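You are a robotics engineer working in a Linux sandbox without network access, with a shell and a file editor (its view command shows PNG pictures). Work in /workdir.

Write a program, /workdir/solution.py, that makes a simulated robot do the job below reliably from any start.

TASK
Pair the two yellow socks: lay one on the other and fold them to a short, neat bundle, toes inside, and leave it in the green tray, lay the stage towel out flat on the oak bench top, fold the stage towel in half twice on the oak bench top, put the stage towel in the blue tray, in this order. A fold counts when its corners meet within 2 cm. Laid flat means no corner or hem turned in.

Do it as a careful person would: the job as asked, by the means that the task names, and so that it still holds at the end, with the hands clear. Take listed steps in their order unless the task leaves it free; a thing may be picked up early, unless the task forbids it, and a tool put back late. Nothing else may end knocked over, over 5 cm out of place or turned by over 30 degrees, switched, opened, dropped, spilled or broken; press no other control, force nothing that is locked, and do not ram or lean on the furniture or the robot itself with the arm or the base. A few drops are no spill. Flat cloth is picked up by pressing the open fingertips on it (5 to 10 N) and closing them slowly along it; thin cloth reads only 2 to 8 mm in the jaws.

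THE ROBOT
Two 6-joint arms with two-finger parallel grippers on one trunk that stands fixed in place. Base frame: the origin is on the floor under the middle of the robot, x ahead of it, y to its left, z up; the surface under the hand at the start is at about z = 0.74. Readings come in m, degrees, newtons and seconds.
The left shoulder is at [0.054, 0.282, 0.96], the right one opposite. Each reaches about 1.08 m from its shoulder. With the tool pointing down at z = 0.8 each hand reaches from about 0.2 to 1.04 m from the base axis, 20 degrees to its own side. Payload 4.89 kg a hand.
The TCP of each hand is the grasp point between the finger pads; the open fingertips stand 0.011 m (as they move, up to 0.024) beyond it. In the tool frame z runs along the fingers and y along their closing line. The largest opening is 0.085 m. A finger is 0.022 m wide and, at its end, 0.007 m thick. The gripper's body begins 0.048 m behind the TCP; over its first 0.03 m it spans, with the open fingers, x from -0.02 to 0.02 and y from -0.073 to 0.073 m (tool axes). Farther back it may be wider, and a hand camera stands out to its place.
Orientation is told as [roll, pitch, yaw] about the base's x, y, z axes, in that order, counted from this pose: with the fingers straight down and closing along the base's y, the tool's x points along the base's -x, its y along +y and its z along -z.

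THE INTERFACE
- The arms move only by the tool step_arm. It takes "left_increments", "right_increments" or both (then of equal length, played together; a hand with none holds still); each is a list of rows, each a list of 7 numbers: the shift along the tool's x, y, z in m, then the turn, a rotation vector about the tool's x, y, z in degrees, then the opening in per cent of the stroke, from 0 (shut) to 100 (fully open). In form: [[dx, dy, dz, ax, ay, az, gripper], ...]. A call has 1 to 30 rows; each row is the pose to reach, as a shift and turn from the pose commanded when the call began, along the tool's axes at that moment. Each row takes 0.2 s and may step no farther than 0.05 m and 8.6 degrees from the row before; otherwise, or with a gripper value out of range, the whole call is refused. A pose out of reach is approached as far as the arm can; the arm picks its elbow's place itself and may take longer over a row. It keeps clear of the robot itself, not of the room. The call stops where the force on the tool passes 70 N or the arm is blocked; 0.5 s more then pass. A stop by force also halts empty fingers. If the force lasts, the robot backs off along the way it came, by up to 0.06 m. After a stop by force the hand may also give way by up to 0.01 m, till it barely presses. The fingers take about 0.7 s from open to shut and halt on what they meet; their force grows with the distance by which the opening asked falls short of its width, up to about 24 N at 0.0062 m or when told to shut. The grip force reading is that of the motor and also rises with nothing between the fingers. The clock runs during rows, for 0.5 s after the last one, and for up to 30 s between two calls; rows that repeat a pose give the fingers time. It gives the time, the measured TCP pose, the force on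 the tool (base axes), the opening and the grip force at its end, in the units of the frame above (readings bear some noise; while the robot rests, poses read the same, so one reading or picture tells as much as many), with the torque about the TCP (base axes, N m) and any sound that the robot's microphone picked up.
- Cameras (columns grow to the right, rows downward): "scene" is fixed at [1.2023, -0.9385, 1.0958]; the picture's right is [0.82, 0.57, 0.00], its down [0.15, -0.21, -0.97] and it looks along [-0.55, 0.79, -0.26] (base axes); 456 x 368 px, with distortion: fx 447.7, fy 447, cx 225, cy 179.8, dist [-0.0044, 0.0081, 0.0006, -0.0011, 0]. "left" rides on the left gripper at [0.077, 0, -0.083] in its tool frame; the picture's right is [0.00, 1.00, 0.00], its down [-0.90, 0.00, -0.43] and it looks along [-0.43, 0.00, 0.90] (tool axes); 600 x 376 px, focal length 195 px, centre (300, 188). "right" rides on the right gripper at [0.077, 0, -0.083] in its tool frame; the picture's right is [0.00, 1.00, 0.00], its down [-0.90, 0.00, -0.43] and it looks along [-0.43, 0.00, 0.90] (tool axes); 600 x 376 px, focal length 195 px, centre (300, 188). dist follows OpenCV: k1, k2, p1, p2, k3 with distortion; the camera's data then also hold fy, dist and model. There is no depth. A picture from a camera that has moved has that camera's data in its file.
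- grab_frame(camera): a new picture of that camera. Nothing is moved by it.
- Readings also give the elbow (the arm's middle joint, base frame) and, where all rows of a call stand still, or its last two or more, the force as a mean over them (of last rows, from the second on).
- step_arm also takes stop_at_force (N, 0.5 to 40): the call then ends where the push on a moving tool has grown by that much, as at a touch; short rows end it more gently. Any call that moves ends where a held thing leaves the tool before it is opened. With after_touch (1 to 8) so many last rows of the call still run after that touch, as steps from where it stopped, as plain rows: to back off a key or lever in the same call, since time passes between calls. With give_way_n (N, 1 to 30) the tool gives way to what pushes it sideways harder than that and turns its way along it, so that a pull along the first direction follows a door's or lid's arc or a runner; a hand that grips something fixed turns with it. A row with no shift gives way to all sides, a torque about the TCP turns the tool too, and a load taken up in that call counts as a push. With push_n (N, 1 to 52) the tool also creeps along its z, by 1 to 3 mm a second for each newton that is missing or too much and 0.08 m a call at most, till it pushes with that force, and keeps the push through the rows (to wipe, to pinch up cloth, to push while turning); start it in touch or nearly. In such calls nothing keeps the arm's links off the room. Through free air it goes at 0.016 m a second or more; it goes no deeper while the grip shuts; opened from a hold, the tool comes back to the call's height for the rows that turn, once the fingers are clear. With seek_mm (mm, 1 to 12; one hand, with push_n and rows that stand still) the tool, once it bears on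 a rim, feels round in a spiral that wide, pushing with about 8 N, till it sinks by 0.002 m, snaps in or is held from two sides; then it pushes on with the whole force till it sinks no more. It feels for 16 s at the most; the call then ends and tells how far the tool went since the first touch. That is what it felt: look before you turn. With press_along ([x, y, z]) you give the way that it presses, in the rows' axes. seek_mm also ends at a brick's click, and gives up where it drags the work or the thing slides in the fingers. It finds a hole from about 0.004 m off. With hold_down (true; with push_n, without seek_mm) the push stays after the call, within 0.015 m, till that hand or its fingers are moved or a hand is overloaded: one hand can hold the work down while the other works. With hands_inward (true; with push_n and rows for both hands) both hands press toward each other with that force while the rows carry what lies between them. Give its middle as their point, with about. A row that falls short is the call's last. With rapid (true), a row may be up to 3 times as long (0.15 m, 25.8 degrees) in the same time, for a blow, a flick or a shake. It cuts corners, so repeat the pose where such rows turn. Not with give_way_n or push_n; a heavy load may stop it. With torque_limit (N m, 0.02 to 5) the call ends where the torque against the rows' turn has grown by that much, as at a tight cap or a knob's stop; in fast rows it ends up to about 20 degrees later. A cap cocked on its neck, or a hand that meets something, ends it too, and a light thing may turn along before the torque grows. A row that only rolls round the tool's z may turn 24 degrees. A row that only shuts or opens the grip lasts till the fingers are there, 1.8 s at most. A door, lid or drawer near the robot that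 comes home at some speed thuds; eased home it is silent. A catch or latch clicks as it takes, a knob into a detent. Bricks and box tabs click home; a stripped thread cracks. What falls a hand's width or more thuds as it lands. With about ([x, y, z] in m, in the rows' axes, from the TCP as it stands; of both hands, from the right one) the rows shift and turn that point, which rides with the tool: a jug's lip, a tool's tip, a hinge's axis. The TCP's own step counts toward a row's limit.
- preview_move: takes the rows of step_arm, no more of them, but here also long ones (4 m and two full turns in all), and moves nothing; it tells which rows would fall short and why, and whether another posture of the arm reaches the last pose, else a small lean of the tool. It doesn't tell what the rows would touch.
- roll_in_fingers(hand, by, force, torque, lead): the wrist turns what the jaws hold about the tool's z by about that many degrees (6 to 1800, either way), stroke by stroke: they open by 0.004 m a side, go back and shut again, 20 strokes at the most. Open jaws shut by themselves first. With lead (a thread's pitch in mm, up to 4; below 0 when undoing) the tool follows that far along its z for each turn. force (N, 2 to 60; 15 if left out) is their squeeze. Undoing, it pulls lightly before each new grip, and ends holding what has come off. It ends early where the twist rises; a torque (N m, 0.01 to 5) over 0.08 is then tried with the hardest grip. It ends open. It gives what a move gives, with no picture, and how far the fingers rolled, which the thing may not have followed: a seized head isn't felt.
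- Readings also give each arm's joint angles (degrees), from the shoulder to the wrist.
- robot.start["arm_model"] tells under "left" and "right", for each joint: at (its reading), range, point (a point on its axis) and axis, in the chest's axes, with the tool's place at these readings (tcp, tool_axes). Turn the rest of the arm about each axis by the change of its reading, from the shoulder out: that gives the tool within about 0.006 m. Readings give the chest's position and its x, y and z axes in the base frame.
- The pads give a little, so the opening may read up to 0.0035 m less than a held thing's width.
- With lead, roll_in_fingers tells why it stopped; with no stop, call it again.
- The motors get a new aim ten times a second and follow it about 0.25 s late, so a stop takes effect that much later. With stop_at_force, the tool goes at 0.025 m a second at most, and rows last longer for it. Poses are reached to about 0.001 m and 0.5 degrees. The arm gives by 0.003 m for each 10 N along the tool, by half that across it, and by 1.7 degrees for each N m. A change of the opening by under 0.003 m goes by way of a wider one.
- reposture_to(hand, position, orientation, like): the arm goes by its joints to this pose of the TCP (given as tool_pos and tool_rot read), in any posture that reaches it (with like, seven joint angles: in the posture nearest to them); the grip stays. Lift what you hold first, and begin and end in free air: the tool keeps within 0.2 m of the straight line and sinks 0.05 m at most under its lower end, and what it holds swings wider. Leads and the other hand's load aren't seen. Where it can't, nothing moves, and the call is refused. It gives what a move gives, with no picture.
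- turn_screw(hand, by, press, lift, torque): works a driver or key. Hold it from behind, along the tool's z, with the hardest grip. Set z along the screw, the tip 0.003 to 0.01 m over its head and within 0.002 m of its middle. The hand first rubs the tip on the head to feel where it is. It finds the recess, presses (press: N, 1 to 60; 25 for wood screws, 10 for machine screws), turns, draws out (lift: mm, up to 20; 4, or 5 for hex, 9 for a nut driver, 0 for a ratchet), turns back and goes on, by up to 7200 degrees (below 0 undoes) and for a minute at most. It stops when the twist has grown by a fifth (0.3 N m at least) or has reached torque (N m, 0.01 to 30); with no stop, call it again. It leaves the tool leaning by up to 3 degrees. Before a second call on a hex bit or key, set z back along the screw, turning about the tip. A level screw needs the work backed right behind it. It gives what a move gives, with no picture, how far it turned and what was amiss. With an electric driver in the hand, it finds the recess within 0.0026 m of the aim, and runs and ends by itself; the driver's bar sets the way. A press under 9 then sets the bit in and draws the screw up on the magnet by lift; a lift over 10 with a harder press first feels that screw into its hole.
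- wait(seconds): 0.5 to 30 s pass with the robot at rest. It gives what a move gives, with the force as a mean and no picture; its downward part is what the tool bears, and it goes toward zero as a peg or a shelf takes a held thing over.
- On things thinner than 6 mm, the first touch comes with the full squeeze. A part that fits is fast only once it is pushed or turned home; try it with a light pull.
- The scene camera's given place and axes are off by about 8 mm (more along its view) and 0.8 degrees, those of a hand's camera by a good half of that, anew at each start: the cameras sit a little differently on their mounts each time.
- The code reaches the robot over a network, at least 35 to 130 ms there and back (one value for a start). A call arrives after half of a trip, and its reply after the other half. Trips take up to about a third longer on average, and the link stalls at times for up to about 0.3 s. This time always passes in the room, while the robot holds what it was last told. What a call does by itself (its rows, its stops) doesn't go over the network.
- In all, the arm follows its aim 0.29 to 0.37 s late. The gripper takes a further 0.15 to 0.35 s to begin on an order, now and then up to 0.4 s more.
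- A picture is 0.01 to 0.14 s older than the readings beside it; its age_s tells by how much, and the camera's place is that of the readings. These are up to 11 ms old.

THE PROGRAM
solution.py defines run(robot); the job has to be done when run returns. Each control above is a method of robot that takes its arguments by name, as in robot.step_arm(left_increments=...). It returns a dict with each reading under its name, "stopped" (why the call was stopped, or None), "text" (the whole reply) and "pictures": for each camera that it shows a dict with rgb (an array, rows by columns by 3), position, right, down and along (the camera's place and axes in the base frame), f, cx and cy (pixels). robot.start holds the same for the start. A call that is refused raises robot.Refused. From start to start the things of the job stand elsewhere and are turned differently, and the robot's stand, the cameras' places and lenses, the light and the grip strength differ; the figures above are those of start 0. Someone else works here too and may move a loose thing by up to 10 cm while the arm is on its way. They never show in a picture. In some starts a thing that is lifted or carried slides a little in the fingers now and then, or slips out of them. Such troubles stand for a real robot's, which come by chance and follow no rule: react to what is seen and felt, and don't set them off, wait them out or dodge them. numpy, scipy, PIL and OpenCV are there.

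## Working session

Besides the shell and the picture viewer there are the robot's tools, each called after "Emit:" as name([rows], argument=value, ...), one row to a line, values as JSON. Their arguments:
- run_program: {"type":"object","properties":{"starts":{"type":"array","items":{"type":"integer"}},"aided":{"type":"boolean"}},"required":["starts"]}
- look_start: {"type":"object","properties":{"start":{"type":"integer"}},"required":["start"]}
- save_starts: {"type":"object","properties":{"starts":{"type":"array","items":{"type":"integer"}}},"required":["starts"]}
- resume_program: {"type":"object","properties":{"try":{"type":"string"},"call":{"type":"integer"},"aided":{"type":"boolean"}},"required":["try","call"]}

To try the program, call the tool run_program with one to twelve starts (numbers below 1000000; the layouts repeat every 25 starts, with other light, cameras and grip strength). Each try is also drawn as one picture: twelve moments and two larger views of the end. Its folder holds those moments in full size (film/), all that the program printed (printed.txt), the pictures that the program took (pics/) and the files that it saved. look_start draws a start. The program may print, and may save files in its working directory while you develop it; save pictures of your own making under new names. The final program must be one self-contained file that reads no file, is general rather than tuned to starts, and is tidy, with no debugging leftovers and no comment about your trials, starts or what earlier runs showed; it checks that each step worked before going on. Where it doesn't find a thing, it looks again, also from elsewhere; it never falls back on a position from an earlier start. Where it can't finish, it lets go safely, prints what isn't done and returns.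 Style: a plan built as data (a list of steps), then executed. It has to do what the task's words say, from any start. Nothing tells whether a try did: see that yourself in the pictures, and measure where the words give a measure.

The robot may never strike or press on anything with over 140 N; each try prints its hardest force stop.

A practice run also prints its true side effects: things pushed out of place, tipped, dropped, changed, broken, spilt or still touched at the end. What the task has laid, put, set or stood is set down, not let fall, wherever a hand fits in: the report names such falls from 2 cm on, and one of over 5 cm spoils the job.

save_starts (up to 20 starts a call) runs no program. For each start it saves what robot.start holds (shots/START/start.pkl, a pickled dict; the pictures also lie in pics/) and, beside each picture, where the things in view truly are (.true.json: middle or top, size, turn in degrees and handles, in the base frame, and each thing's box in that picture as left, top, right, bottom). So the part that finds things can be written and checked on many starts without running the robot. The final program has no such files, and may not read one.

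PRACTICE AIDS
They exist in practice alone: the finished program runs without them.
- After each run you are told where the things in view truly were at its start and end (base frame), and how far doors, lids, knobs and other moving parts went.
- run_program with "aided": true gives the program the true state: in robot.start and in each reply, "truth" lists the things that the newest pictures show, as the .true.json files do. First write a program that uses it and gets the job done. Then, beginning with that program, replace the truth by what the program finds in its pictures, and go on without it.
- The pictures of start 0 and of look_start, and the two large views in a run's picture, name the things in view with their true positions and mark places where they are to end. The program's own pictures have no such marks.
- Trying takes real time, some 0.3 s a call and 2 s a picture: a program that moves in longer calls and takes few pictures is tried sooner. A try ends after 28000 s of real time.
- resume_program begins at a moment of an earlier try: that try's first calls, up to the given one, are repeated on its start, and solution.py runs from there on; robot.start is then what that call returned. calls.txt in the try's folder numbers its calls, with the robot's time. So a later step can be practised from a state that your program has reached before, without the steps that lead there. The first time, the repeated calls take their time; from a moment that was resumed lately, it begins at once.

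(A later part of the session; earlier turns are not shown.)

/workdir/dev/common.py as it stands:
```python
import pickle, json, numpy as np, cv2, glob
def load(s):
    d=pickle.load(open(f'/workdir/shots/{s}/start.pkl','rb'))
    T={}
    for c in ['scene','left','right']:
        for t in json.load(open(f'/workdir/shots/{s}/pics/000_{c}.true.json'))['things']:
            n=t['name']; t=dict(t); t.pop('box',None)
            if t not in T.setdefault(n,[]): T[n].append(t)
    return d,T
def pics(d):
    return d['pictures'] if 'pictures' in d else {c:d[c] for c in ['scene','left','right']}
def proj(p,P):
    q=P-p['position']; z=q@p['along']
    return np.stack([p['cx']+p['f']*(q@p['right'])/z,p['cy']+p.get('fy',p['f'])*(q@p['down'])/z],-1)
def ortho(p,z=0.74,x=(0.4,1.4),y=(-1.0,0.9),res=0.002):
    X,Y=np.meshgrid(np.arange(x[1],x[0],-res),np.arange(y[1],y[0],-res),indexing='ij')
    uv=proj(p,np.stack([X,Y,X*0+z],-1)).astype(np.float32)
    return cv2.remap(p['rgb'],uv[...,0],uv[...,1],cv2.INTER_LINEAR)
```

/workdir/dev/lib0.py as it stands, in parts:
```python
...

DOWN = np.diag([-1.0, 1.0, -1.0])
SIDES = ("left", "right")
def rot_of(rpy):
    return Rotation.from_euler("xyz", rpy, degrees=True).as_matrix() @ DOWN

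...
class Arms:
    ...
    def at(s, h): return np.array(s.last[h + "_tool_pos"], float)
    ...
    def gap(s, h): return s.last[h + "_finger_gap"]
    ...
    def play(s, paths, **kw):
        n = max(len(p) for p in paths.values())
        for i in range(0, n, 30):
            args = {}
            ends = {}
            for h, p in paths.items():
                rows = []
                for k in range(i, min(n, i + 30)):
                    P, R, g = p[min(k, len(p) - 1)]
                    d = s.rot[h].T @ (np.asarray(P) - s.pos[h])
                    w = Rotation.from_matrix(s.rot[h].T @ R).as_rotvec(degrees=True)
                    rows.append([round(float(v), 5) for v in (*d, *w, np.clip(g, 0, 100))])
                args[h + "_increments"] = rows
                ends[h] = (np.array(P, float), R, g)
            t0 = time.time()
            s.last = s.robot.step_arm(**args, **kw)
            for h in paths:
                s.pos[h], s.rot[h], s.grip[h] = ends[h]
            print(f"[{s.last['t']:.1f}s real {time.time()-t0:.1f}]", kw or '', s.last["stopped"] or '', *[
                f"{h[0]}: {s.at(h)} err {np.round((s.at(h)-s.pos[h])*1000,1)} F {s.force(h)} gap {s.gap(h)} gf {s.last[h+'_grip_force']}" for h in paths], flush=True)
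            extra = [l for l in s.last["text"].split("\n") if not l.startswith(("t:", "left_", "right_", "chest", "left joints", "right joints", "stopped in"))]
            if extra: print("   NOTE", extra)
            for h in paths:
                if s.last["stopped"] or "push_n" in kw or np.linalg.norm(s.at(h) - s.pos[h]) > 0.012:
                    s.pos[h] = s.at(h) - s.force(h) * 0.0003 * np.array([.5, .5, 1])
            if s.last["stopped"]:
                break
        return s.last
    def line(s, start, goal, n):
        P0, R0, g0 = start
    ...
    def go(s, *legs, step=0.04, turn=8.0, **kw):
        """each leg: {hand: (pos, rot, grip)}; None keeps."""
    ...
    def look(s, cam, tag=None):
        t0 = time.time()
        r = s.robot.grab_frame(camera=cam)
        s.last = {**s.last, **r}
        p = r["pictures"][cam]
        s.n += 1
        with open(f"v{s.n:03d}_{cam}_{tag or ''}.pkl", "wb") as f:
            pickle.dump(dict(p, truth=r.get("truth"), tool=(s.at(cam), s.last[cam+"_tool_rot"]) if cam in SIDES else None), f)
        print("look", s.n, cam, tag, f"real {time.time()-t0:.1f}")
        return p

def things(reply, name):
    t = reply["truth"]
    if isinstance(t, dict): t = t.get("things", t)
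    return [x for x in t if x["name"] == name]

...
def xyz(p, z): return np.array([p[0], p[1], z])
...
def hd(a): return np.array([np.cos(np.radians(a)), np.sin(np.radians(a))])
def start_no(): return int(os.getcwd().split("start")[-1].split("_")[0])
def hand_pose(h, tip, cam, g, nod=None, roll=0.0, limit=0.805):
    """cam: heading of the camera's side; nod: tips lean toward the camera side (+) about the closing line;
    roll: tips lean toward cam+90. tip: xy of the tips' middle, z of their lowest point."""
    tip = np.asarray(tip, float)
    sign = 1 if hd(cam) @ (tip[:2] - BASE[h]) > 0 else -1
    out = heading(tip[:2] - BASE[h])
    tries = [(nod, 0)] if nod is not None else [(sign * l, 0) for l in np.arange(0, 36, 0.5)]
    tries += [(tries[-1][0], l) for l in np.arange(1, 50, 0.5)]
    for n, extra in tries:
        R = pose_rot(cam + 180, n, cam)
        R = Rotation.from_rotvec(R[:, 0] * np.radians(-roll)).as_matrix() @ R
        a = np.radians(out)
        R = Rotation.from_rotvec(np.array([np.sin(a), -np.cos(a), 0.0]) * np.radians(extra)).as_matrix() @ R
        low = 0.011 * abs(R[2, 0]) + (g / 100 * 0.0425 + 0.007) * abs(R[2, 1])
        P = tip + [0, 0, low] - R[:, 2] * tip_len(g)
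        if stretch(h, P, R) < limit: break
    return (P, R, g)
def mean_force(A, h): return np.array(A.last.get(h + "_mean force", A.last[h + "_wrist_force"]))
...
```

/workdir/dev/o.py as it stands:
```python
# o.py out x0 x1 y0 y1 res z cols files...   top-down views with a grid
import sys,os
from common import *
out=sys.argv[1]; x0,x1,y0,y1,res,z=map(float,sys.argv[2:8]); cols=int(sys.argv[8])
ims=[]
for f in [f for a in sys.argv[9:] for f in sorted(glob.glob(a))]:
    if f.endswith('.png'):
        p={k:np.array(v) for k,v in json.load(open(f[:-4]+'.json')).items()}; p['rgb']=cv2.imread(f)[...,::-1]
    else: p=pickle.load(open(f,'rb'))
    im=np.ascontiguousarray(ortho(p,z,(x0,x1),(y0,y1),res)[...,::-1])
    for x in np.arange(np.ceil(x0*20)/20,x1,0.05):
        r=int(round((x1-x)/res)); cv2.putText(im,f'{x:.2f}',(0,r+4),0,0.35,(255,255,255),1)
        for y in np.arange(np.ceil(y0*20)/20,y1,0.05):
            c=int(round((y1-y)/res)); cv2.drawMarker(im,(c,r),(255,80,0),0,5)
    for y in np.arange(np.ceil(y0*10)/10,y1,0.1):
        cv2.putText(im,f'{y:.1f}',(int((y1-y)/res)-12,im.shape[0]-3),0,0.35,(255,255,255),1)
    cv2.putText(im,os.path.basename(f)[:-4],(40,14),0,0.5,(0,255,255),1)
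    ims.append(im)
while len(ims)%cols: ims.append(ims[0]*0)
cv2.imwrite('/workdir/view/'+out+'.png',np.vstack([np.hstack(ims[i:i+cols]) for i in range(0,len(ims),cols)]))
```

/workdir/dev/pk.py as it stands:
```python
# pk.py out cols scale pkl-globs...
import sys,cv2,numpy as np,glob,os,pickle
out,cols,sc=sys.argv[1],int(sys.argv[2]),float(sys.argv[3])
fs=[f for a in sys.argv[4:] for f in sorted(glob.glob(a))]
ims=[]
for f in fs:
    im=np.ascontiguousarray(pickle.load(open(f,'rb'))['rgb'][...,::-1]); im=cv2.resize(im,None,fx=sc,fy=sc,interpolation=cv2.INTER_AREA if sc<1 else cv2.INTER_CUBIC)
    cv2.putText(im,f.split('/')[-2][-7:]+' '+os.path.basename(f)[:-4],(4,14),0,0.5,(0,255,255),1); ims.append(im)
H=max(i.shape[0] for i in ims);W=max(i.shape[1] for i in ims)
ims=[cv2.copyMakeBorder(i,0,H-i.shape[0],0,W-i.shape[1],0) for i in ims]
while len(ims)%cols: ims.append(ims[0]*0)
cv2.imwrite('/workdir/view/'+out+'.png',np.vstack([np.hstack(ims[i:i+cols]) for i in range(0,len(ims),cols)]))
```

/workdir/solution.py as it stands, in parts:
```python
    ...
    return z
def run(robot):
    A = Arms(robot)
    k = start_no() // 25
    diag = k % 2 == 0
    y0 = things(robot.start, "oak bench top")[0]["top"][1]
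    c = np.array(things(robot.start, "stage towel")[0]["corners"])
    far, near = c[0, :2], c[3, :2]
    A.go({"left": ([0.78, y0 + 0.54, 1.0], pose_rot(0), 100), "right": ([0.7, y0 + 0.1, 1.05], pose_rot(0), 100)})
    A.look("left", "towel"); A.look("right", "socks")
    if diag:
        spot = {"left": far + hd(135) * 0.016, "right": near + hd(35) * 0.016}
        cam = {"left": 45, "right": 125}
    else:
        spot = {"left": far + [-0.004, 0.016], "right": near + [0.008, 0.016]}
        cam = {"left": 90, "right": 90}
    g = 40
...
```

```bash
cd /workdir; for s in 0 8 48; do echo == $s; grep -v ^look runs/006_start$s/printed.txt | cut -c1-330; done
```

```text
== 0
[2.7s real 3.0]   r: [ 0.7003 -0.0516  1.0503] err [ 0.3 -1.6  0.3] F [0.3 0.4 1.1] gap 0.0851 gf 0.0 l: [0.7798 0.3897 1.0001] err [-0.2 -0.3  0.1] F [ 0.  -0.3  0.1] gap 0.0851 gf 0.1
[8.0s real 5.7]   l: [0.9044 0.302  0.9044] err [-0.3  0.7  1.3] F [-0.4  0.4  0.4] gap 0.0342 gf 0.1
[10.8s real 3.3]   r: [0.6586 0.3112 0.9074] err [-1.3  0.2  0.6] F [ 0.9  0.2 -0.6] gap 0.0338 gf 0.0
[13.6s real 5.2]   r: [0.6597 0.3107 0.7759] err [-0.8 -1.1  4.1] F [0.7 2.6 7. ] gap 0.0345 gf 0.8 l: [0.9043 0.3017 0.7709] err [-0.4  0.4  1.8] F [ 0.4 -0.5  2.8] gap 0.0342 gf 0.0
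[23.3s real 33.8]   l: [0.9048 0.3017 0.7713] err [0.1 0.4 2.9] F [-0.4 -0.1  6.5] gap 0.0056 gf 3.0 r: [0.6604 0.3107 0.7741] err [-0.4 -0.7  0.9] F [-1.3 -0.2  3.5] gap 0.0028 gf 24.4
[24.8s real 4.2]  stopped in row 3 (left hand): the held thing left the tool; the commanded pose is now the measured one r: [0.6626 0.3122 0.8083] err [ 182.6  473.2 -415.7] F [ 2.  -1.2 -1.9] gap 0.0028 gf 23.7 l: [0.9066 0.3044 0.8044] err [ 426.6  203.4 -419.6] F [ 2.   3.1 -3.2] gap 0.0 gf 19.5
[28.5s real 12.1]   r: [0.3562 0.372  1.018 ] err [-393.8  533.   194. ] F [-0.7 -0.6 -0.5] gap 0.0028 gf 23.8 l: [0.7485 0.6294 0.8543] err [ -1.5 528.4  30.3] F [-0.7  0.7 -0.4] gap 0.0 gf 19.2
   NOTE ['right hand out of reach, approached as far as the arm can: row 10 (row 10: the arm would meet the other arm; short by 0.021 m and 0.0 degrees)']
[{'name': 'stage towel', 'centre': [0.502, 0.379, 0.816], 'corners': [[0.348, 0.268, 0.735], [0.666, 0.294, 0.747], [0.672, 0.438, 0.756], [0.347, 0.397, 0.988]], 'top_z': 1.002}]
== 8
[2.3s real 2.6]   l: [0.7799 0.4395 1.0003] err [-0.1 -0.5  0.3] F [ 0.  -1.2  0.1] gap 0.0849 gf 0.0 r: [ 7.000e-01 -1.000e-04  1.051e+00] err [ 0.  -0.1  1. ] F [-0.9  0.   0.2] gap 0.0854 gf 0.0
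[6.5s real 3.5]   l: [0.9042 0.3569 0.9031] err [-0.5 -0.4 -0. ] F [-0.7  1.   0.6] gap 0.0343 gf 0.0
[9.3s real 3.7]   r: [0.6609 0.3555 0.9097] err [-0.2 -0.2  0.1] F [0.  0.6 0.1] gap 0.0339 gf 0.0
[11.8s real 4.4]   l: [0.9049 0.3567 0.7708] err [ 0.2 -0.6  1.7] F [ 0.7 -0.2  2.2] gap 0.0343 gf 0.5 r: [0.6605 0.3557 0.7821] err [-1.1 -0.6  7.1] F [ 3.9  4.9 12.4] gap 0.0339 gf 0.2
[16.4s real 13.8]   l: [0.9051 0.3568 0.7715] err [ 0.4 -0.5  3.1] F [-0.3 -1.4  5.4] gap 0.0023 gf 18.3 r: [0.6603 0.3567 0.7806] err [-1.5  1.   6.5] F [-1.1  3.3 10.4] gap 0.0001 gf 16.0
[18.7s real 7.8]  stopped in row 8 (left hand): the held thing left the tool; the commanded pose is now the measured one l: [0.8536 0.3658 0.9872] err [ 373.6  214.8 -236.8] F [-0.8  1.2  0.3] gap 0.0001 gf 9.8 r: [0.6185 0.2934 0.9901] err [ 138.5  404.4 -233.9] F [-1.6  0.5  1.3] gap 0.0001 gf 16.0
[21.6s real 4.5]   l: [0.6101 0.6004 0.8892] err [-139.9  449.4   65.2] F [-0.2  0.  -0.1] gap 0.0001 gf 10.2 r: [0.283  0.3173 0.9421] err [-467.   428.3  118.1] F [-0.8  0.4  0.3] gap 0.0001 gf 16.6
   NOTE ['left hand out of reach, approached as far as the arm can: row 10 (row 10: the arm would meet the other arm; short by 0.018 m and 0.0 degrees)', 'right hand out of reach, approached as far as the arm can: row 10 (row 10: the arm would meet the other arm; short by 0.03 m and 0.0 degrees)']
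[{'name': 'stage towel', 'centre': [0.819, 0.43, 0.765], 'corners': [[0.705, 0.289, 0.754], [0.905, 0.297, 0.763], [0.935, 0.512, 0.773], [0.736, 0.504, 0.753]], 'top_z': 0.812}]
== 48
[2.5s real 2.4]   r: [ 0.701  -0.1505  1.0495] err [ 1.  -0.5 -0.5] F [-0.3  0.1 -0.4] gap 0.085 gf 0.1 l: [0.7822 0.2896 0.9986] err [ 2.2 -0.4 -1.4] F [0.7 0.  0.1] gap 0.085 gf 0.1
[6.0s real 3.2]   l: [0.9109 0.2058 0.9047] err [-1.1 -0.2  1.6] F [0.5 0.8 0. ] gap 0.0336 gf 0.0
[9.3s real 3.7]   r: [0.6507 0.224  0.9027] err [ 0.7  0.  -0.4] F [ 0.7  0.7 -0.5] gap 0.0348 gf 0.1
[12.2s real 5.0]   r: [0.6507 0.2244 0.7707] err [0.7 0.4 1.6] F [ 0.1 -0.8  4.8] gap 0.0348 gf 0.0 l: [0.9133 0.2059 0.7711] err [ 1.3 -0.1  2. ] F [0.6 0.6 2.3] gap 0.0336 gf 0.0
[20.8s real 27.6]   l: [0.9116 0.2059 0.7711] err [-0.4 -0.1  2.9] F [-0.6 -1.3  7.5] gap 0.0 gf 8.1 r: [0.6507 0.2246 0.7718] err [0.7 0.6 2.7] F [1.3 0.1 4. ] gap 0.0029 gf 20.6
[26.6s real 20.8]   r: [ 0.4825 -0.2604  1.2237] err [ 2.5  0.6 -0.3] F [-0.2  0.7 -1.1] gap 0.0029 gf 19.6 l: [ 4.807e-01 -9.000e-04  1.225e+00] err [ 0.7 -1.9  1. ] F [-0.1  0.4 -0.1] gap 0.0 gf 7.7
[30.9s real 13.3]   r: [ 0.7503 -0.2636  0.8254] err [ 0.3 -2.6  1.4] F [-1.  -0.3 -0.2] gap 0.0029 gf 19.9 l: [0.7503 0.0017 0.8252] err [0.3 0.7 1.2] F [0.  0.6 0.1] gap 0.0 gf 7.1
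[{'name': 'stage towel', 'centre': [0.571, -0.259, 0.685], 'corners': [[0.534, -0.367, 0.67], [0.772, -0.264, 0.807], [0.515, -0.158, 0.538], [0.507, -0.362, 0.654]], 'top_z': 0.818}]
```

```bash
cd /workdir; python3 dev/pk.py m 3 1 'runs/006_start7/v00[3]*' 'runs/006_start7/v00[67]*' 'runs/006_start32/v003*' 'runs/006_start32/v00[67]*'  'runs/006_start0/v003*' 'runs/006_start0/v00[67]*' 'runs/006_start8/v00[567]*'
```

```text
(no output)
```

View /workdir/view/m.png

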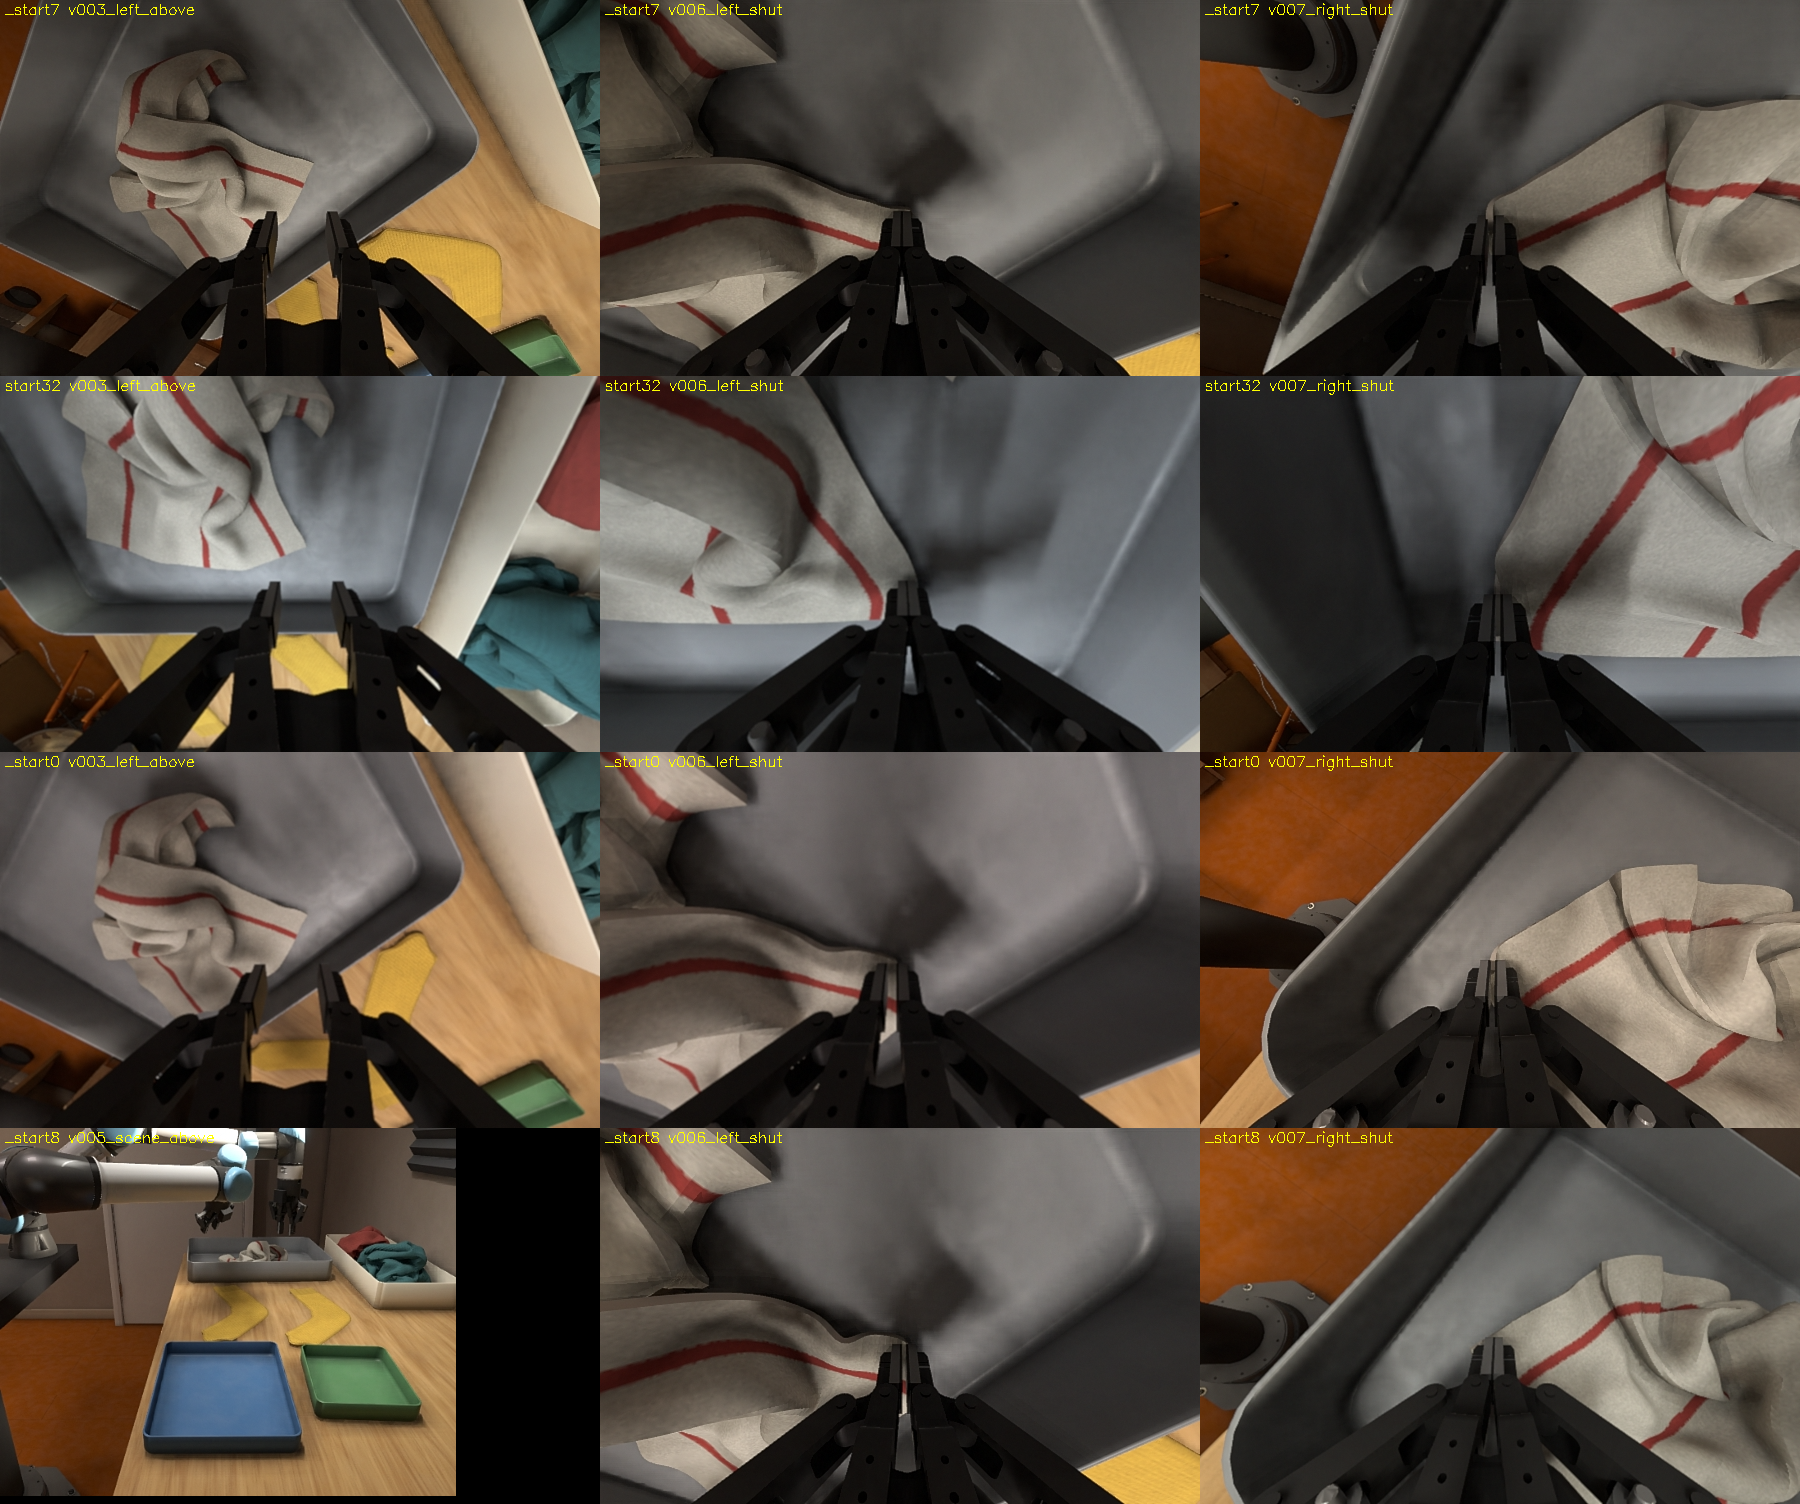

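```bash
cd /workdir/dev; python3 o.py o 0.6 1.0 0.08 0.45 0.0007 0.747 3 '../runs/006_start7/v00[134]*' '../runs/006_start32/v00[134]*'; python3 -c "
import pickle
for s in (7,32):
    for t in pickle.load(open(f'/workdir/runs/006_start{s}/v001_left_towel.pkl','rb'))['truth']:
        if 'towel' in t['name']: print(t)"
```

```text
{'name': 'stage towel', 'centre': [0.809, 0.252, 0.767], 'corners': [[0.918, 0.145, 0.747], [0.928, 0.297, 0.772], [0.729, 0.319, 0.75], [0.639, 0.161, 0.754]], 'top_z': 0.827}
{'name': 'stage towel', 'centre': [0.809, 0.252, 0.767], 'corners': [[0.918, 0.145, 0.747], [0.928, 0.297, 0.772], [0.729, 0.32, 0.75], [0.639, 0.162, 0.754]], 'top_z': 0.827}
```

View /workdir/view/o.png

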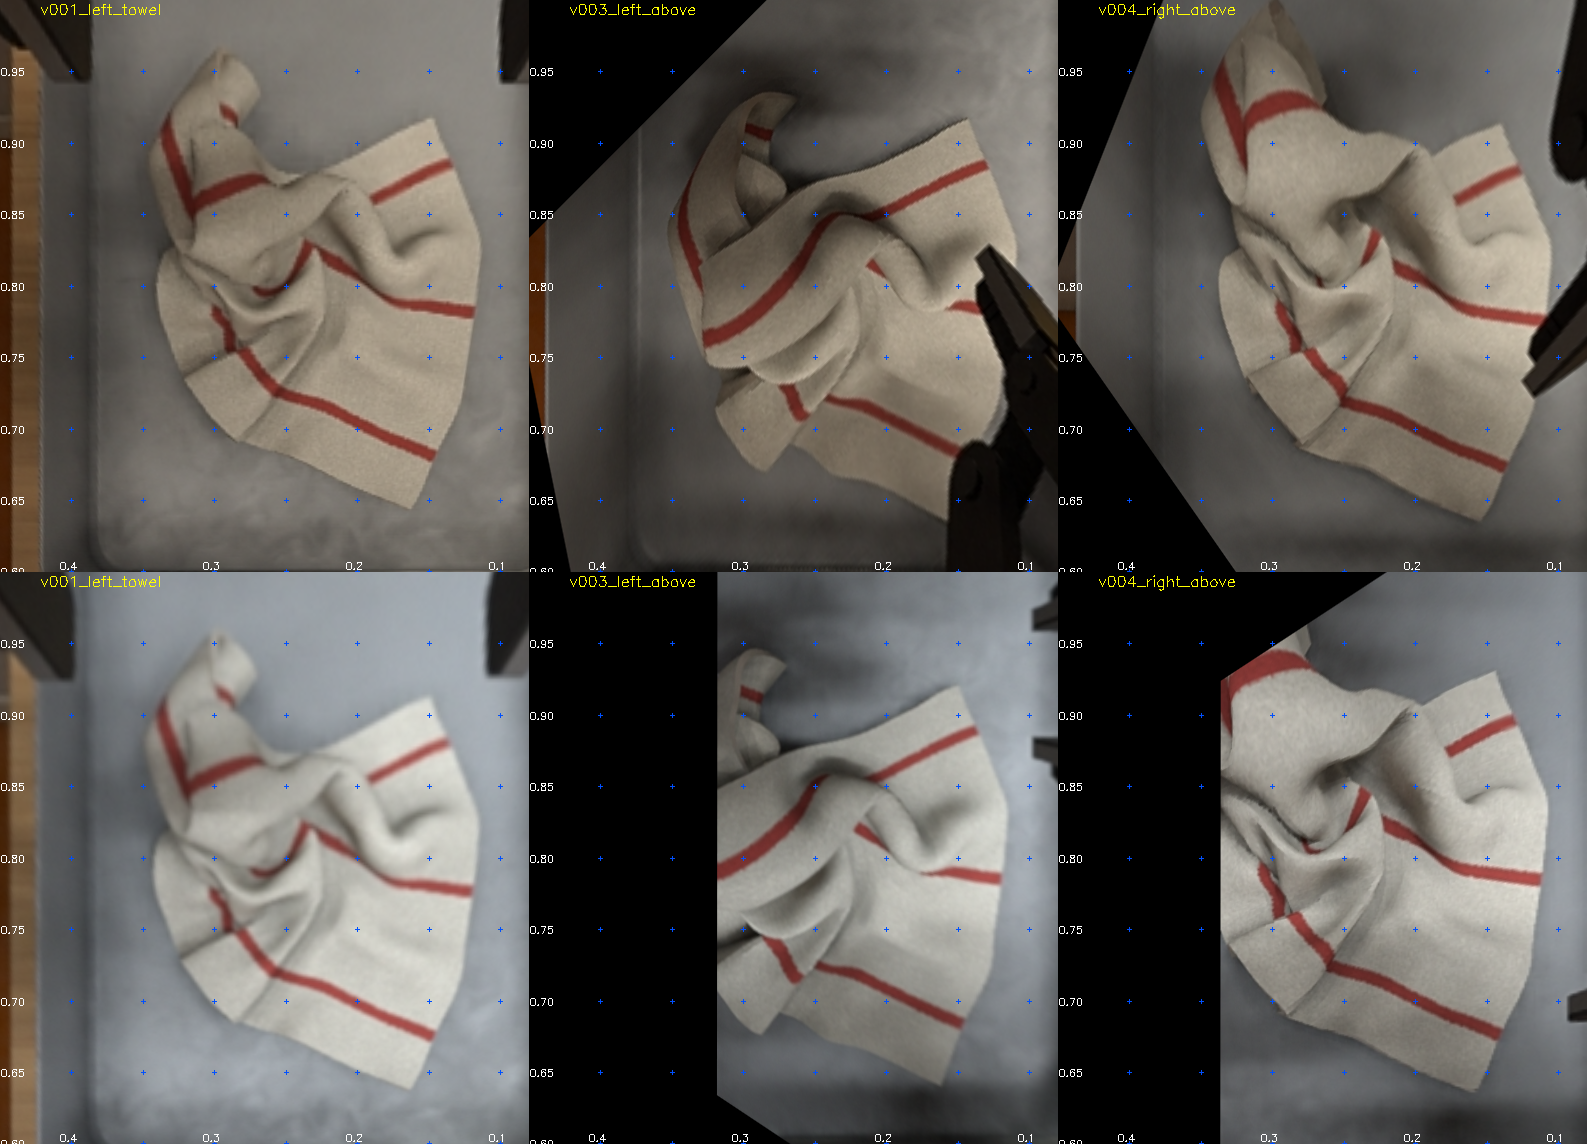

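```bash
cd /workdir/dev; python3 - <<'E'
s=open('lib0.py').read()
s=s.replace('DOWN = np.diag','''_log = open("log.txt", "w")
def log(*a, **k): print(*a, file=_log, flush=True)
class Stop(Exception): pass
DOWN = np.diag''',1)
s=s.replace('print(f"[{','log(f"[{').replace('print("   NOTE"','log("   NOTE"').replace('print("look"','log("look"')
s=s.replace('''                    s.pos[h] = s.at(h) - s.force(h) * 0.0003 * np.array([.5, .5, 1])
            if s.last["stopped"]:
                break''','''                    s.pos[h] = s.at(h) - s.force(h) * 0.0003 * np.array([.5, .5, 1])
                    if "push_n" not in kw: s.rot[h] = rot_of(s.last[h + "_tool_rot"])
            if s.last["stopped"] or any("out of reach" in l for l in extra):
                if "stop_at_force" in kw: break
                raise Stop(s.last["stopped"] or extra)''')
s=s.replace("np.radians(-roll)","np.radians(roll)")
s+='''
def run(robot):
    try: main(robot)
    except Stop as e: print("STOP", e)
def grab_pose(h, p, out, cam_side, z, g, roll=0.0):
    """jaws close along heading `out` (pointing off the cloth); roll>0 lowers the outer finger"""
    return hand_pose(h, xyz(p, z), out + 90 * cam_side, g, roll=roll * cam_side)
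'''
open('lib0.py','w').write(s)
E
cat > e4.py <<'E'
# diag?, inner inset, opening, roll, meet (0 inner stays, 1 outer stays), force, rows
V = [(1, .035, .045, 0, .5, 7, 6), (1, .035, .045, 6, .5, 7, 6), (1, .035, .045, 6, 0, 7, 8), (1, .035, .045, 6, 1, 7, 8),
     (1, .050, .035, 0, .5, 7, 6), (1, .03, .045, 25, 0, 5, 8), (1, .03, .045, 12, 0, 7, 8), (0, .028, .04, 0, .5, 14, 6),
     (0, .028, .04, 6, 0, 7, 8), (0, .045, .035, 0, .5, 7, 6), (0, .025, .04, 25, 0, 5, 8), (0, .028, .04, 6, 1, 7, 8)]
def main(robot):
    A = Arms(robot)
    v = V[start_no() // 25]
    diag, a, w, roll, meet, force, rows = v
    c = np.array(things(robot.start, "stage towel")[0]["corners"])[0, :2]
    out = -20 if diag else 25
    base = c if diag else c + hd(115) * 0.016
    h = "left"
    def pose(z, w_now, shift=0.0):
        s = -a + w / 2 + (w - w_now) * (meet - 0.5) + shift
        return grab_pose(h, base + hd(out) * s, out, 1, z, w_now / 0.085 * 100, roll)
    A.go({h: pose(0.85, w)}, {h: pose(0.76, w)}, {h: pose(0.745, w), "step": 0.008}, {"rows": 2})
    z = 0.745 - np.clip((force - mean_force(A, h)[2]) * 0.0004, -0.003, 0.004)
    A.go({h: pose(z, w), "rows": 2}, {"rows": 2})
    f0 = mean_force(A, h)[2]
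    A.look(h, "down")
    path = []
    for i, x in enumerate(list(np.linspace(w, 0, rows + 1)[1:]) + [0, 0]):
        P, R, g = pose(z, x)
        if meet == 0.5 or i >= rows: R = Rotation.from_rotvec([0, 0, np.radians(0.7 * (-1) ** i)]).as_matrix() @ R
        path.append((P, R, g))
    t0 = A.last["t"]
    A.play({h: path})
    t1 = A.last["t"]; g0 = A.gap(h); f1 = A.force(h)[2]
    A.look(h, "shut")
    A.go({h: pose(0.88, 0, -0.03), "step": 0.02})
    A.look(h, "up")
    print(v, "F", f0, f1, "t", round(t1 - t0, 1), "gap", g0, A.gap(h), "top", things(A.last, "stage towel")[0]["top_z"])
E
cat lib0.py e4.py > ../solution.py
```

```text
(no output)
```

Emit:
run_program(starts=[7,32,57,82,107,132,157,182,207,232,257,282], aided=true)

```text
start 7: the program ran to its end; ended at 11 s after 7 calls; force stops 0; side effects: none; picture: runs/007_start7/film.png
truly, at the start (base frame, m): green tray inside top [0.933, -0.516, 0.744], turned -91.0 degrees; yellow sock middle [0.68, -0.148, 0.742]; yellow sock middle [0.94, -0.188, 0.743]; stage towel middle [0.809, 0.252, 0.767]; oak bench top top [0.949, -0.3, 0.74], turned -90.0 degrees; blue tray inside top [0.696, -0.544, 0.744], turned -85.0 degrees; blue tray middle [0.696, -0.544, 0.757], turned -85.0 degrees; grey basket middle [0.822, 0.222, 0.775], turned -90.0 degrees
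truly, at the end (base frame, m): green tray inside top [0.933, -0.516, 0.744], turned -91.0 degrees; yellow sock middle [0.68, -0.148, 0.742]; yellow sock middle [0.94, -0.188, 0.743]; stage towel middle [0.811, 0.251, 0.767]; oak bench top top [0.949, -0.3, 0.74], turned -90.0 degrees; blue tray inside top [0.696, -0.544, 0.744], turned -85.0 degrees; grey basket middle [0.822, 0.222, 0.775], turned -90.0 degrees; blue tray middle [0.696, -0.544, 0.757], turned -85.0 degrees; cream basket middle [1.222, 0.15, 0.78], turned -90.0 degrees; teal t-shirt middle [1.214, 0.032, 0.788]; red t-shirt middle [1.226, 0.283, 0.79]
(1, 0.035, 0.045, 0, 0.5, 7, 6) F 6.16 5.2 t 2.4 gap 0.0 0.0 top 0.827

start 32: the program ran to its end; ended at 11 s after 6 calls; force stops 0; side effects: none; picture: runs/007_start32/film.png
truly, at the start (base frame, m): green tray inside top [0.934, -0.515, 0.744], turned -91.0 degrees; yellow sock middle [0.68, -0.147, 0.742]; yellow sock middle [0.94, -0.188, 0.743]; stage towel middle [0.809, 0.252, 0.767]; oak bench top top [0.95, -0.3, 0.74], turned -90.0 degrees; blue tray inside top [0.696, -0.544, 0.744], turned -85.0 degrees; blue tray middle [0.696, -0.544, 0.757], turned -85.0 degrees; grey basket middle [0.822, 0.222, 0.775], turned -90.0 degrees
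truly, at the end (base frame, m): green tray inside top [0.934, -0.515, 0.744], turned -91.0 degrees; yellow sock middle [0.68, -0.147, 0.742]; yellow sock middle [0.94, -0.188, 0.743]; stage towel middle [0.811, 0.251, 0.767]; oak bench top top [0.95, -0.3, 0.74], turned -90.0 degrees; blue tray inside top [0.696, -0.544, 0.744], turned -85.0 degrees; grey basket middle [0.822, 0.222, 0.775], turned -90.0 degrees; cream basket middle [1.222, 0.15, 0.78], turned -90.0 degrees; teal t-shirt middle [1.214, 0.033, 0.788]; red t-shirt middle [1.226, 0.284, 0.79]; blue tray middle [0.696, -0.544, 0.757], turned -85.0 degrees
STOP stopped in row 4 (left hand): the held thing left the tool; the commanded pose is now the measured one

start 57: the program crashed; ended at 7 s after 4 calls; force stops 0; side effects: washing basket is still touched; stage towel is still touched; picture: runs/007_start57/film.png
truly, at the start (base frame, m): green tray inside top [0.934, -0.515, 0.744], turned -91.0 degrees; yellow sock middle [0.68, -0.147, 0.742]; yellow sock middle [0.94, -0.188, 0.743]; stage towel middle [0.809, 0.252, 0.767]; oak bench top top [0.95, -0.3, 0.74], turned -90.0 degrees; blue tray inside top [0.696, -0.544, 0.744], turned -85.0 degrees; blue tray middle [0.696, -0.544, 0.757], turned -85.0 degrees; grey basket middle [0.822, 0.222, 0.775], turned -90.0 degrees; green tray middle [0.934, -0.515, 0.757], turned -91.0 degrees
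truly, at the end (base frame, m): green tray inside top [0.934, -0.515, 0.744], turned -91.0 degrees; yellow sock middle [0.68, -0.147, 0.742]; yellow sock middle [0.94, -0.188, 0.743]; stage towel middle [0.809, 0.252, 0.767]; oak bench top top [0.95, -0.3, 0.74], turned -90.0 degrees; blue tray inside top [0.696, -0.544, 0.744], turned -85.0 degrees; grey basket middle [0.822, 0.222, 0.775], turned -90.0 degrees; blue tray middle [0.696, -0.544, 0.757], turned -85.0 degrees; cream basket middle [1.222, 0.15, 0.78], turned -90.0 degrees; teal t-shirt middle [1.214, 0.033, 0.788]; red t-shirt middle [1.226, 0.284, 0.79]; green tray middle [0.934, -0.515, 0.757], turned -91.0 degrees
Traceback (most recent call last):
  File "solution.py", line 182, in run
    try: main(robot)
         ~~~~^^^^^^^
  File "solution.py", line 213, in main
    A.play({h: path})
    ~~~~~~^^^^^^^^^^^
  File "solution.py", line 51, in play
    s.last = s.robot.step_arm(**args, **kw)
             ~~~~~~~~~~~~~~~~^^^^^^^^^^^^^^
Refused: row 2 steps farther than a row can; nothing moved

start 82: the program ran to its end; ended at 12 s after 7 calls; force stops 0; side effects: none; picture: runs/007_start82/film.png
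truly, at the start (base frame, m): green tray inside top [0.933, -0.516, 0.744], turned -91.0 degrees; yellow sock middle [0.68, -0.148, 0.742]; yellow sock middle [0.94, -0.188, 0.743]; stage towel middle [0.809, 0.252, 0.767]; oak bench top top [0.949, -0.3, 0.74], turned -90.0 degrees; blue tray inside top [0.696, -0.544, 0.744], turned -85.0 degrees; grey basket middle [0.822, 0.222, 0.775], turned -90.0 degrees; blue tray middle [0.696, -0.544, 0.757], turned -85.0 degrees
truly, at the end (base frame, m): green tray inside top [0.933, -0.516, 0.744], turned -91.0 degrees; yellow sock middle [0.68, -0.148, 0.742]; yellow sock middle [0.94, -0.188, 0.743]; stage towel middle [0.817, 0.249, 0.766]; oak bench top top [0.949, -0.3, 0.74], turned -90.0 degrees; blue tray inside top [0.696, -0.544, 0.744], turned -85.0 degrees; grey basket middle [0.822, 0.221, 0.775], turned -90.0 degrees; teal t-shirt middle [1.214, 0.032, 0.788]; cream basket middle [1.222, 0.15, 0.78], turned -90.0 degrees; red t-shirt middle [1.226, 0.283, 0.79]; blue tray middle [0.696, -0.544, 0.757], turned -85.0 degrees
(1, 0.035, 0.045, 6, 1, 7, 8) F 5.6 7.4 t 3.0 gap 0.0001 0.0001 top 0.826

start 107: the program ran to its end; ended at 12 s after 7 calls; force stops 0; side effects: none; picture: runs/007_start107/film.png
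truly, at the start (base frame, m): green tray inside top [0.933, -0.516, 0.744], turned -91.0 degrees; yellow sock middle [0.68, -0.148, 0.742]; yellow sock middle [0.94, -0.188, 0.743]; stage towel middle [0.809, 0.252, 0.767]; oak bench top top [0.949, -0.3, 0.74], turned -90.0 degrees; blue tray inside top [0.696, -0.544, 0.744], turned -85.0 degrees; grey basket middle [0.822, 0.222, 0.775], turned -90.0 degrees
truly, at the end (base frame, m): green tray inside top [0.933, -0.516, 0.744], turned -91.0 degrees; yellow sock middle [0.68, -0.148, 0.742]; yellow sock middle [0.94, -0.188, 0.743]; stage towel middle [0.81, 0.251, 0.767]; oak bench top top [0.949, -0.3, 0.74], turned -90.0 degrees; blue tray inside top [0.696, -0.544, 0.744], turned -85.0 degrees; grey basket middle [0.822, 0.222, 0.775], turned -90.0 degrees; cream basket middle [1.222, 0.15, 0.78], turned -90.0 degrees; red t-shirt middle [1.226, 0.283, 0.79]; teal t-shirt middle [1.214, 0.032, 0.788]
(1, 0.05, 0.035, 0, 0.5, 7, 6) F 6.68 7.5 t 3.1 gap 0.0001 0.0001 top 0.827

start 132: the program ran to its end; ended at 12 s after 7 calls; force stops 0; side effects: none; picture: runs/007_start132/film.png
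truly, at the start (base frame, m): green tray inside top [0.933, -0.516, 0.744], turned -91.0 degrees; yellow sock middle [0.68, -0.148, 0.742]; yellow sock middle [0.94, -0.188, 0.743]; stage towel middle [0.809, 0.252, 0.767]; oak bench top top [0.949, -0.3, 0.74], turned -90.0 degrees; blue tray inside top [0.696, -0.544, 0.744], turned -85.0 degrees; grey basket middle [0.822, 0.222, 0.775], turned -90.0 degrees; blue tray middle [0.696, -0.544, 0.757], turned -85.0 degrees
truly, at the end (base frame, m): green tray inside top [0.933, -0.516, 0.744], turned -91.0 degrees; yellow sock middle [0.68, -0.148, 0.742]; yellow sock middle [0.94, -0.188, 0.743]; stage towel middle [0.809, 0.252, 0.767]; oak bench top top [0.949, -0.3, 0.74], turned -90.0 degrees; blue tray inside top [0.696, -0.544, 0.744], turned -85.0 degrees; grey basket middle [0.822, 0.222, 0.775], turned -90.0 degrees; blue tray middle [0.696, -0.544, 0.757], turned -85.0 degrees; cream basket middle [1.222, 0.15, 0.78], turned -90.0 degrees; teal t-shirt middle [1.214, 0.032, 0.788]; red t-shirt middle [1.226, 0.283, 0.79]
(1, 0.03, 0.045, 25, 0, 5, 8) F 3.21 6.4 t 3.1 gap 0.0002 0.0002 top 0.827

start 157: the program ran to its end; ended at 12 s after 7 calls; force stops 0; side effects: none; picture: runs/007_start157/film.png
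truly, at the start (base frame, m): green tray inside top [0.933, -0.516, 0.744], turned -91.0 degrees; yellow sock middle [0.68, -0.148, 0.742]; yellow sock middle [0.94, -0.188, 0.743]; stage towel middle [0.809, 0.252, 0.767]; oak bench top top [0.949, -0.3, 0.74], turned -90.0 degrees; blue tray inside top [0.696, -0.544, 0.744], turned -85.0 degrees; blue tray middle [0.696, -0.544, 0.757], turned -85.0 degrees; green tray middle [0.933, -0.516, 0.757], turned -91.0 degrees; grey basket middle [0.822, 0.222, 0.775], turned -90.0 degrees
truly, at the end (base frame, m): green tray inside top [0.933, -0.516, 0.744], turned -91.0 degrees; yellow sock middle [0.68, -0.148, 0.742]; yellow sock middle [0.94, -0.188, 0.743]; stage towel middle [0.809, 0.252, 0.767]; oak bench top top [0.949, -0.3, 0.74], turned -90.0 degrees; blue tray inside top [0.696, -0.544, 0.744], turned -85.0 degrees; grey basket middle [0.822, 0.222, 0.775], turned -90.0 degrees; blue tray middle [0.696, -0.544, 0.757], turned -85.0 degrees; cream basket middle [1.222, 0.15, 0.78], turned -90.0 degrees; teal t-shirt middle [1.214, 0.032, 0.788]; red t-shirt middle [1.226, 0.283, 0.79]; green tray middle [0.933, -0.516, 0.757], turned -91.0 degrees
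(1, 0.03, 0.045, 12, 0, 7, 8) F 5.33 7.1 t 3.0 gap 0.0002 0.0002 top 0.827

start 182: the program ran to its end; ended at 11 s after 7 calls; force stops 0; side effects: stage towel is still touched; picture: runs/007_start182/film.png
truly, at the start (base frame, m): green tray inside top [0.933, -0.516, 0.744], turned -91.0 degrees; yellow sock middle [0.68, -0.148, 0.742]; yellow sock middle [0.94, -0.188, 0.743]; stage towel middle [0.809, 0.252, 0.767]; oak bench top top [0.949, -0.3, 0.74], turned -90.0 degrees; blue tray inside top [0.696, -0.544, 0.744], turned -85.0 degrees; blue tray middle [0.696, -0.544, 0.757], turned -85.0 degrees; grey basket middle [0.822, 0.222, 0.775], turned -90.0 degrees
truly, at the end (base frame, m): green tray inside top [0.933, -0.516, 0.744], turned -91.0 degrees; yellow sock middle [0.68, -0.148, 0.742]; yellow sock middle [0.94, -0.188, 0.743]; stage towel middle [0.811, 0.251, 0.779]; oak bench top top [0.949, -0.3, 0.74], turned -90.0 degrees; blue tray inside top [0.696, -0.544, 0.744], turned -85.0 degrees; grey basket middle [0.822, 0.222, 0.775], turned -90.0 degrees; blue tray middle [0.696, -0.544, 0.757], turned -85.0 degrees; cream basket middle [1.222, 0.15, 0.78], turned -90.0 degrees; teal t-shirt middle [1.214, 0.032, 0.788]; red t-shirt middle [1.226, 0.283, 0.79]
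(0, 0.028, 0.04, 0, 0.5, 14, 6) F 9.35 11.2 t 2.4 gap 0.0067 0.0036 top 0.888

start 207: the program ran to its end; ended at 11 s after 7 calls; force stops 0; side effects: stage towel is still touched; picture: runs/007_start207/film.png
truly, at the start (base frame, m): green tray inside top [0.933, -0.516, 0.744], turned -91.0 degrees; yellow sock middle [0.68, -0.148, 0.742]; yellow sock middle [0.94, -0.188, 0.743]; stage towel middle [0.809, 0.252, 0.767]; oak bench top top [0.949, -0.3, 0.74], turned -90.0 degrees; blue tray inside top [0.696, -0.544, 0.744], turned -85.0 degrees; blue tray middle [0.696, -0.544, 0.757], turned -85.0 degrees; grey basket middle [0.822, 0.222, 0.775], turned -90.0 degrees
truly, at the end (base frame, m): green tray inside top [0.933, -0.516, 0.744], turned -91.0 degrees; yellow sock middle [0.68, -0.148, 0.742]; yellow sock middle [0.94, -0.188, 0.743]; stage towel middle [0.809, 0.249, 0.778]; oak bench top top [0.949, -0.3, 0.74], turned -90.0 degrees; blue tray inside top [0.696, -0.544, 0.744], turned -85.0 degrees; grey basket middle [0.822, 0.221, 0.775], turned -90.0 degrees; blue tray middle [0.696, -0.544, 0.757], turned -85.0 degrees; teal t-shirt middle [1.214, 0.032, 0.788]; cream basket middle [1.222, 0.15, 0.78], turned -90.0 degrees; red t-shirt middle [1.226, 0.283, 0.79]
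(0, 0.028, 0.04, 6, 0, 7, 8) F 2.59 6.7 t 2.8 gap 0.0027 0.0027 top 0.894

start 232: the program ran to its end; ended at 11 s after 7 calls; force stops 0; side effects: stage towel is still touched; picture: runs/007_start232/film.png
truly, at the start (base frame, m): green tray inside top [0.933, -0.516, 0.744], turned -91.0 degrees; yellow sock middle [0.68, -0.148, 0.742]; yellow sock middle [0.94, -0.188, 0.743]; stage towel middle [0.809, 0.252, 0.767]; oak bench top top [0.949, -0.3, 0.74], turned -90.0 degrees; blue tray inside top [0.696, -0.544, 0.744], turned -85.0 degrees; grey basket middle [0.822, 0.222, 0.775], turned -90.0 degrees; blue tray middle [0.696, -0.544, 0.757], turned -85.0 degrees
truly, at the end (base frame, m): green tray inside top [0.933, -0.516, 0.744], turned -91.0 degrees; yellow sock middle [0.68, -0.148, 0.742]; yellow sock middle [0.94, -0.188, 0.743]; stage towel middle [0.81, 0.247, 0.783]; oak bench top top [0.949, -0.3, 0.74], turned -90.0 degrees; blue tray inside top [0.696, -0.544, 0.744], turned -85.0 degrees; grey basket middle [0.822, 0.222, 0.775], turned -90.0 degrees; teal t-shirt middle [1.214, 0.032, 0.788]; cream basket middle [1.222, 0.15, 0.78], turned -90.0 degrees; blue tray middle [0.696, -0.544, 0.757], turned -85.0 degrees; red t-shirt middle [1.226, 0.283, 0.79]
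(0, 0.045, 0.035, 0, 0.5, 7, 6) F 5.64 5.1 t 2.5 gap 0.007 0.0061 top 0.893

start 257: the program ran to its end; ended at 11 s after 7 calls; force stops 0; side effects: stage towel is still touched; picture: runs/007_start257/film.png
truly, at the start (base frame, m): green tray inside top [0.933, -0.516, 0.744], turned -91.0 degrees; yellow sock middle [0.68, -0.148, 0.742]; yellow sock middle [0.94, -0.188, 0.743]; stage towel middle [0.809, 0.252, 0.767]; oak bench top top [0.949, -0.3, 0.74], turned -90.0 degrees; blue tray inside top [0.696, -0.544, 0.744], turned -85.0 degrees; grey basket middle [0.822, 0.222, 0.775], turned -90.0 degrees
truly, at the end (base frame, m): yellow sock middle [0.68, -0.148, 0.742]; yellow sock middle [0.94, -0.188, 0.743]; stage towel middle [0.808, 0.249, 0.776]; oak bench top top [0.949, -0.3, 0.74], turned -90.0 degrees; blue tray inside top [0.696, -0.544, 0.744], turned -85.0 degrees; grey basket middle [0.822, 0.222, 0.775], turned -90.0 degrees; cream basket middle [1.222, 0.15, 0.78], turned -90.0 degrees; teal t-shirt middle [1.214, 0.032, 0.788]; red t-shirt middle [1.226, 0.283, 0.79]
(0, 0.025, 0.04, 25, 0, 5, 8) F 0.9 2.0 t 2.9 gap 0.0015 0.0015 top 0.885

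start 282: the program ran to its end; ended at 11 s after 7 calls; force stops 0; side effects: stage towel is still touched; picture: runs/007_start282/film.png
truly, at the start (base frame, m): green tray inside top [0.934, -0.515, 0.744], turned -91.0 degrees; yellow sock middle [0.68, -0.147, 0.742]; yellow sock middle [0.94, -0.188, 0.743]; stage towel middle [0.809, 0.252, 0.767]; oak bench top top [0.95, -0.3, 0.74], turned -90.0 degrees; blue tray inside top [0.696, -0.544, 0.744], turned -85.0 degrees; grey basket middle [0.822, 0.222, 0.775], turned -90.0 degrees; blue tray middle [0.696, -0.544, 0.757], turned -85.0 degrees
truly, at the end (base frame, m): green tray inside top [0.934, -0.515, 0.744], turned -91.0 degrees; yellow sock middle [0.68, -0.147, 0.742]; yellow sock middle [0.94, -0.188, 0.743]; stage towel middle [0.815, 0.253, 0.778]; oak bench top top [0.95, -0.3, 0.74], turned -90.0 degrees; blue tray inside top [0.696, -0.544, 0.744], turned -85.0 degrees; grey basket middle [0.822, 0.222, 0.775], turned -90.0 degrees; cream basket middle [1.222, 0.15, 0.78], turned -90.0 degrees; teal t-shirt middle [1.214, 0.033, 0.788]; red t-shirt middle [1.226, 0.284, 0.79]; blue tray middle [0.696, -0.544, 0.757], turned -85.0 degrees
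(0, 0.028, 0.04, 6, 1, 7, 8) F 2.82 6.2 t 2.9 gap 0.0065 0.0022 top 0.893
```

```bash
cd /workdir; cut -c1-200 runs/007_start57/log.txt
```

```text
[5.0s real 8.4]   l: [0.9027 0.1375 0.772 ] err [-0.6  0.9  1.3] F [0.  0.  2.5] gap 0.0446 gf 0.2
[6.6s real 6.8]   l: [0.9031 0.1372 0.7715] err [-0.2  0.6  2.8] F [-2.1  0.6  5.3] gap 0.0446 gf 0.3
look 1 left down real 1.6
```

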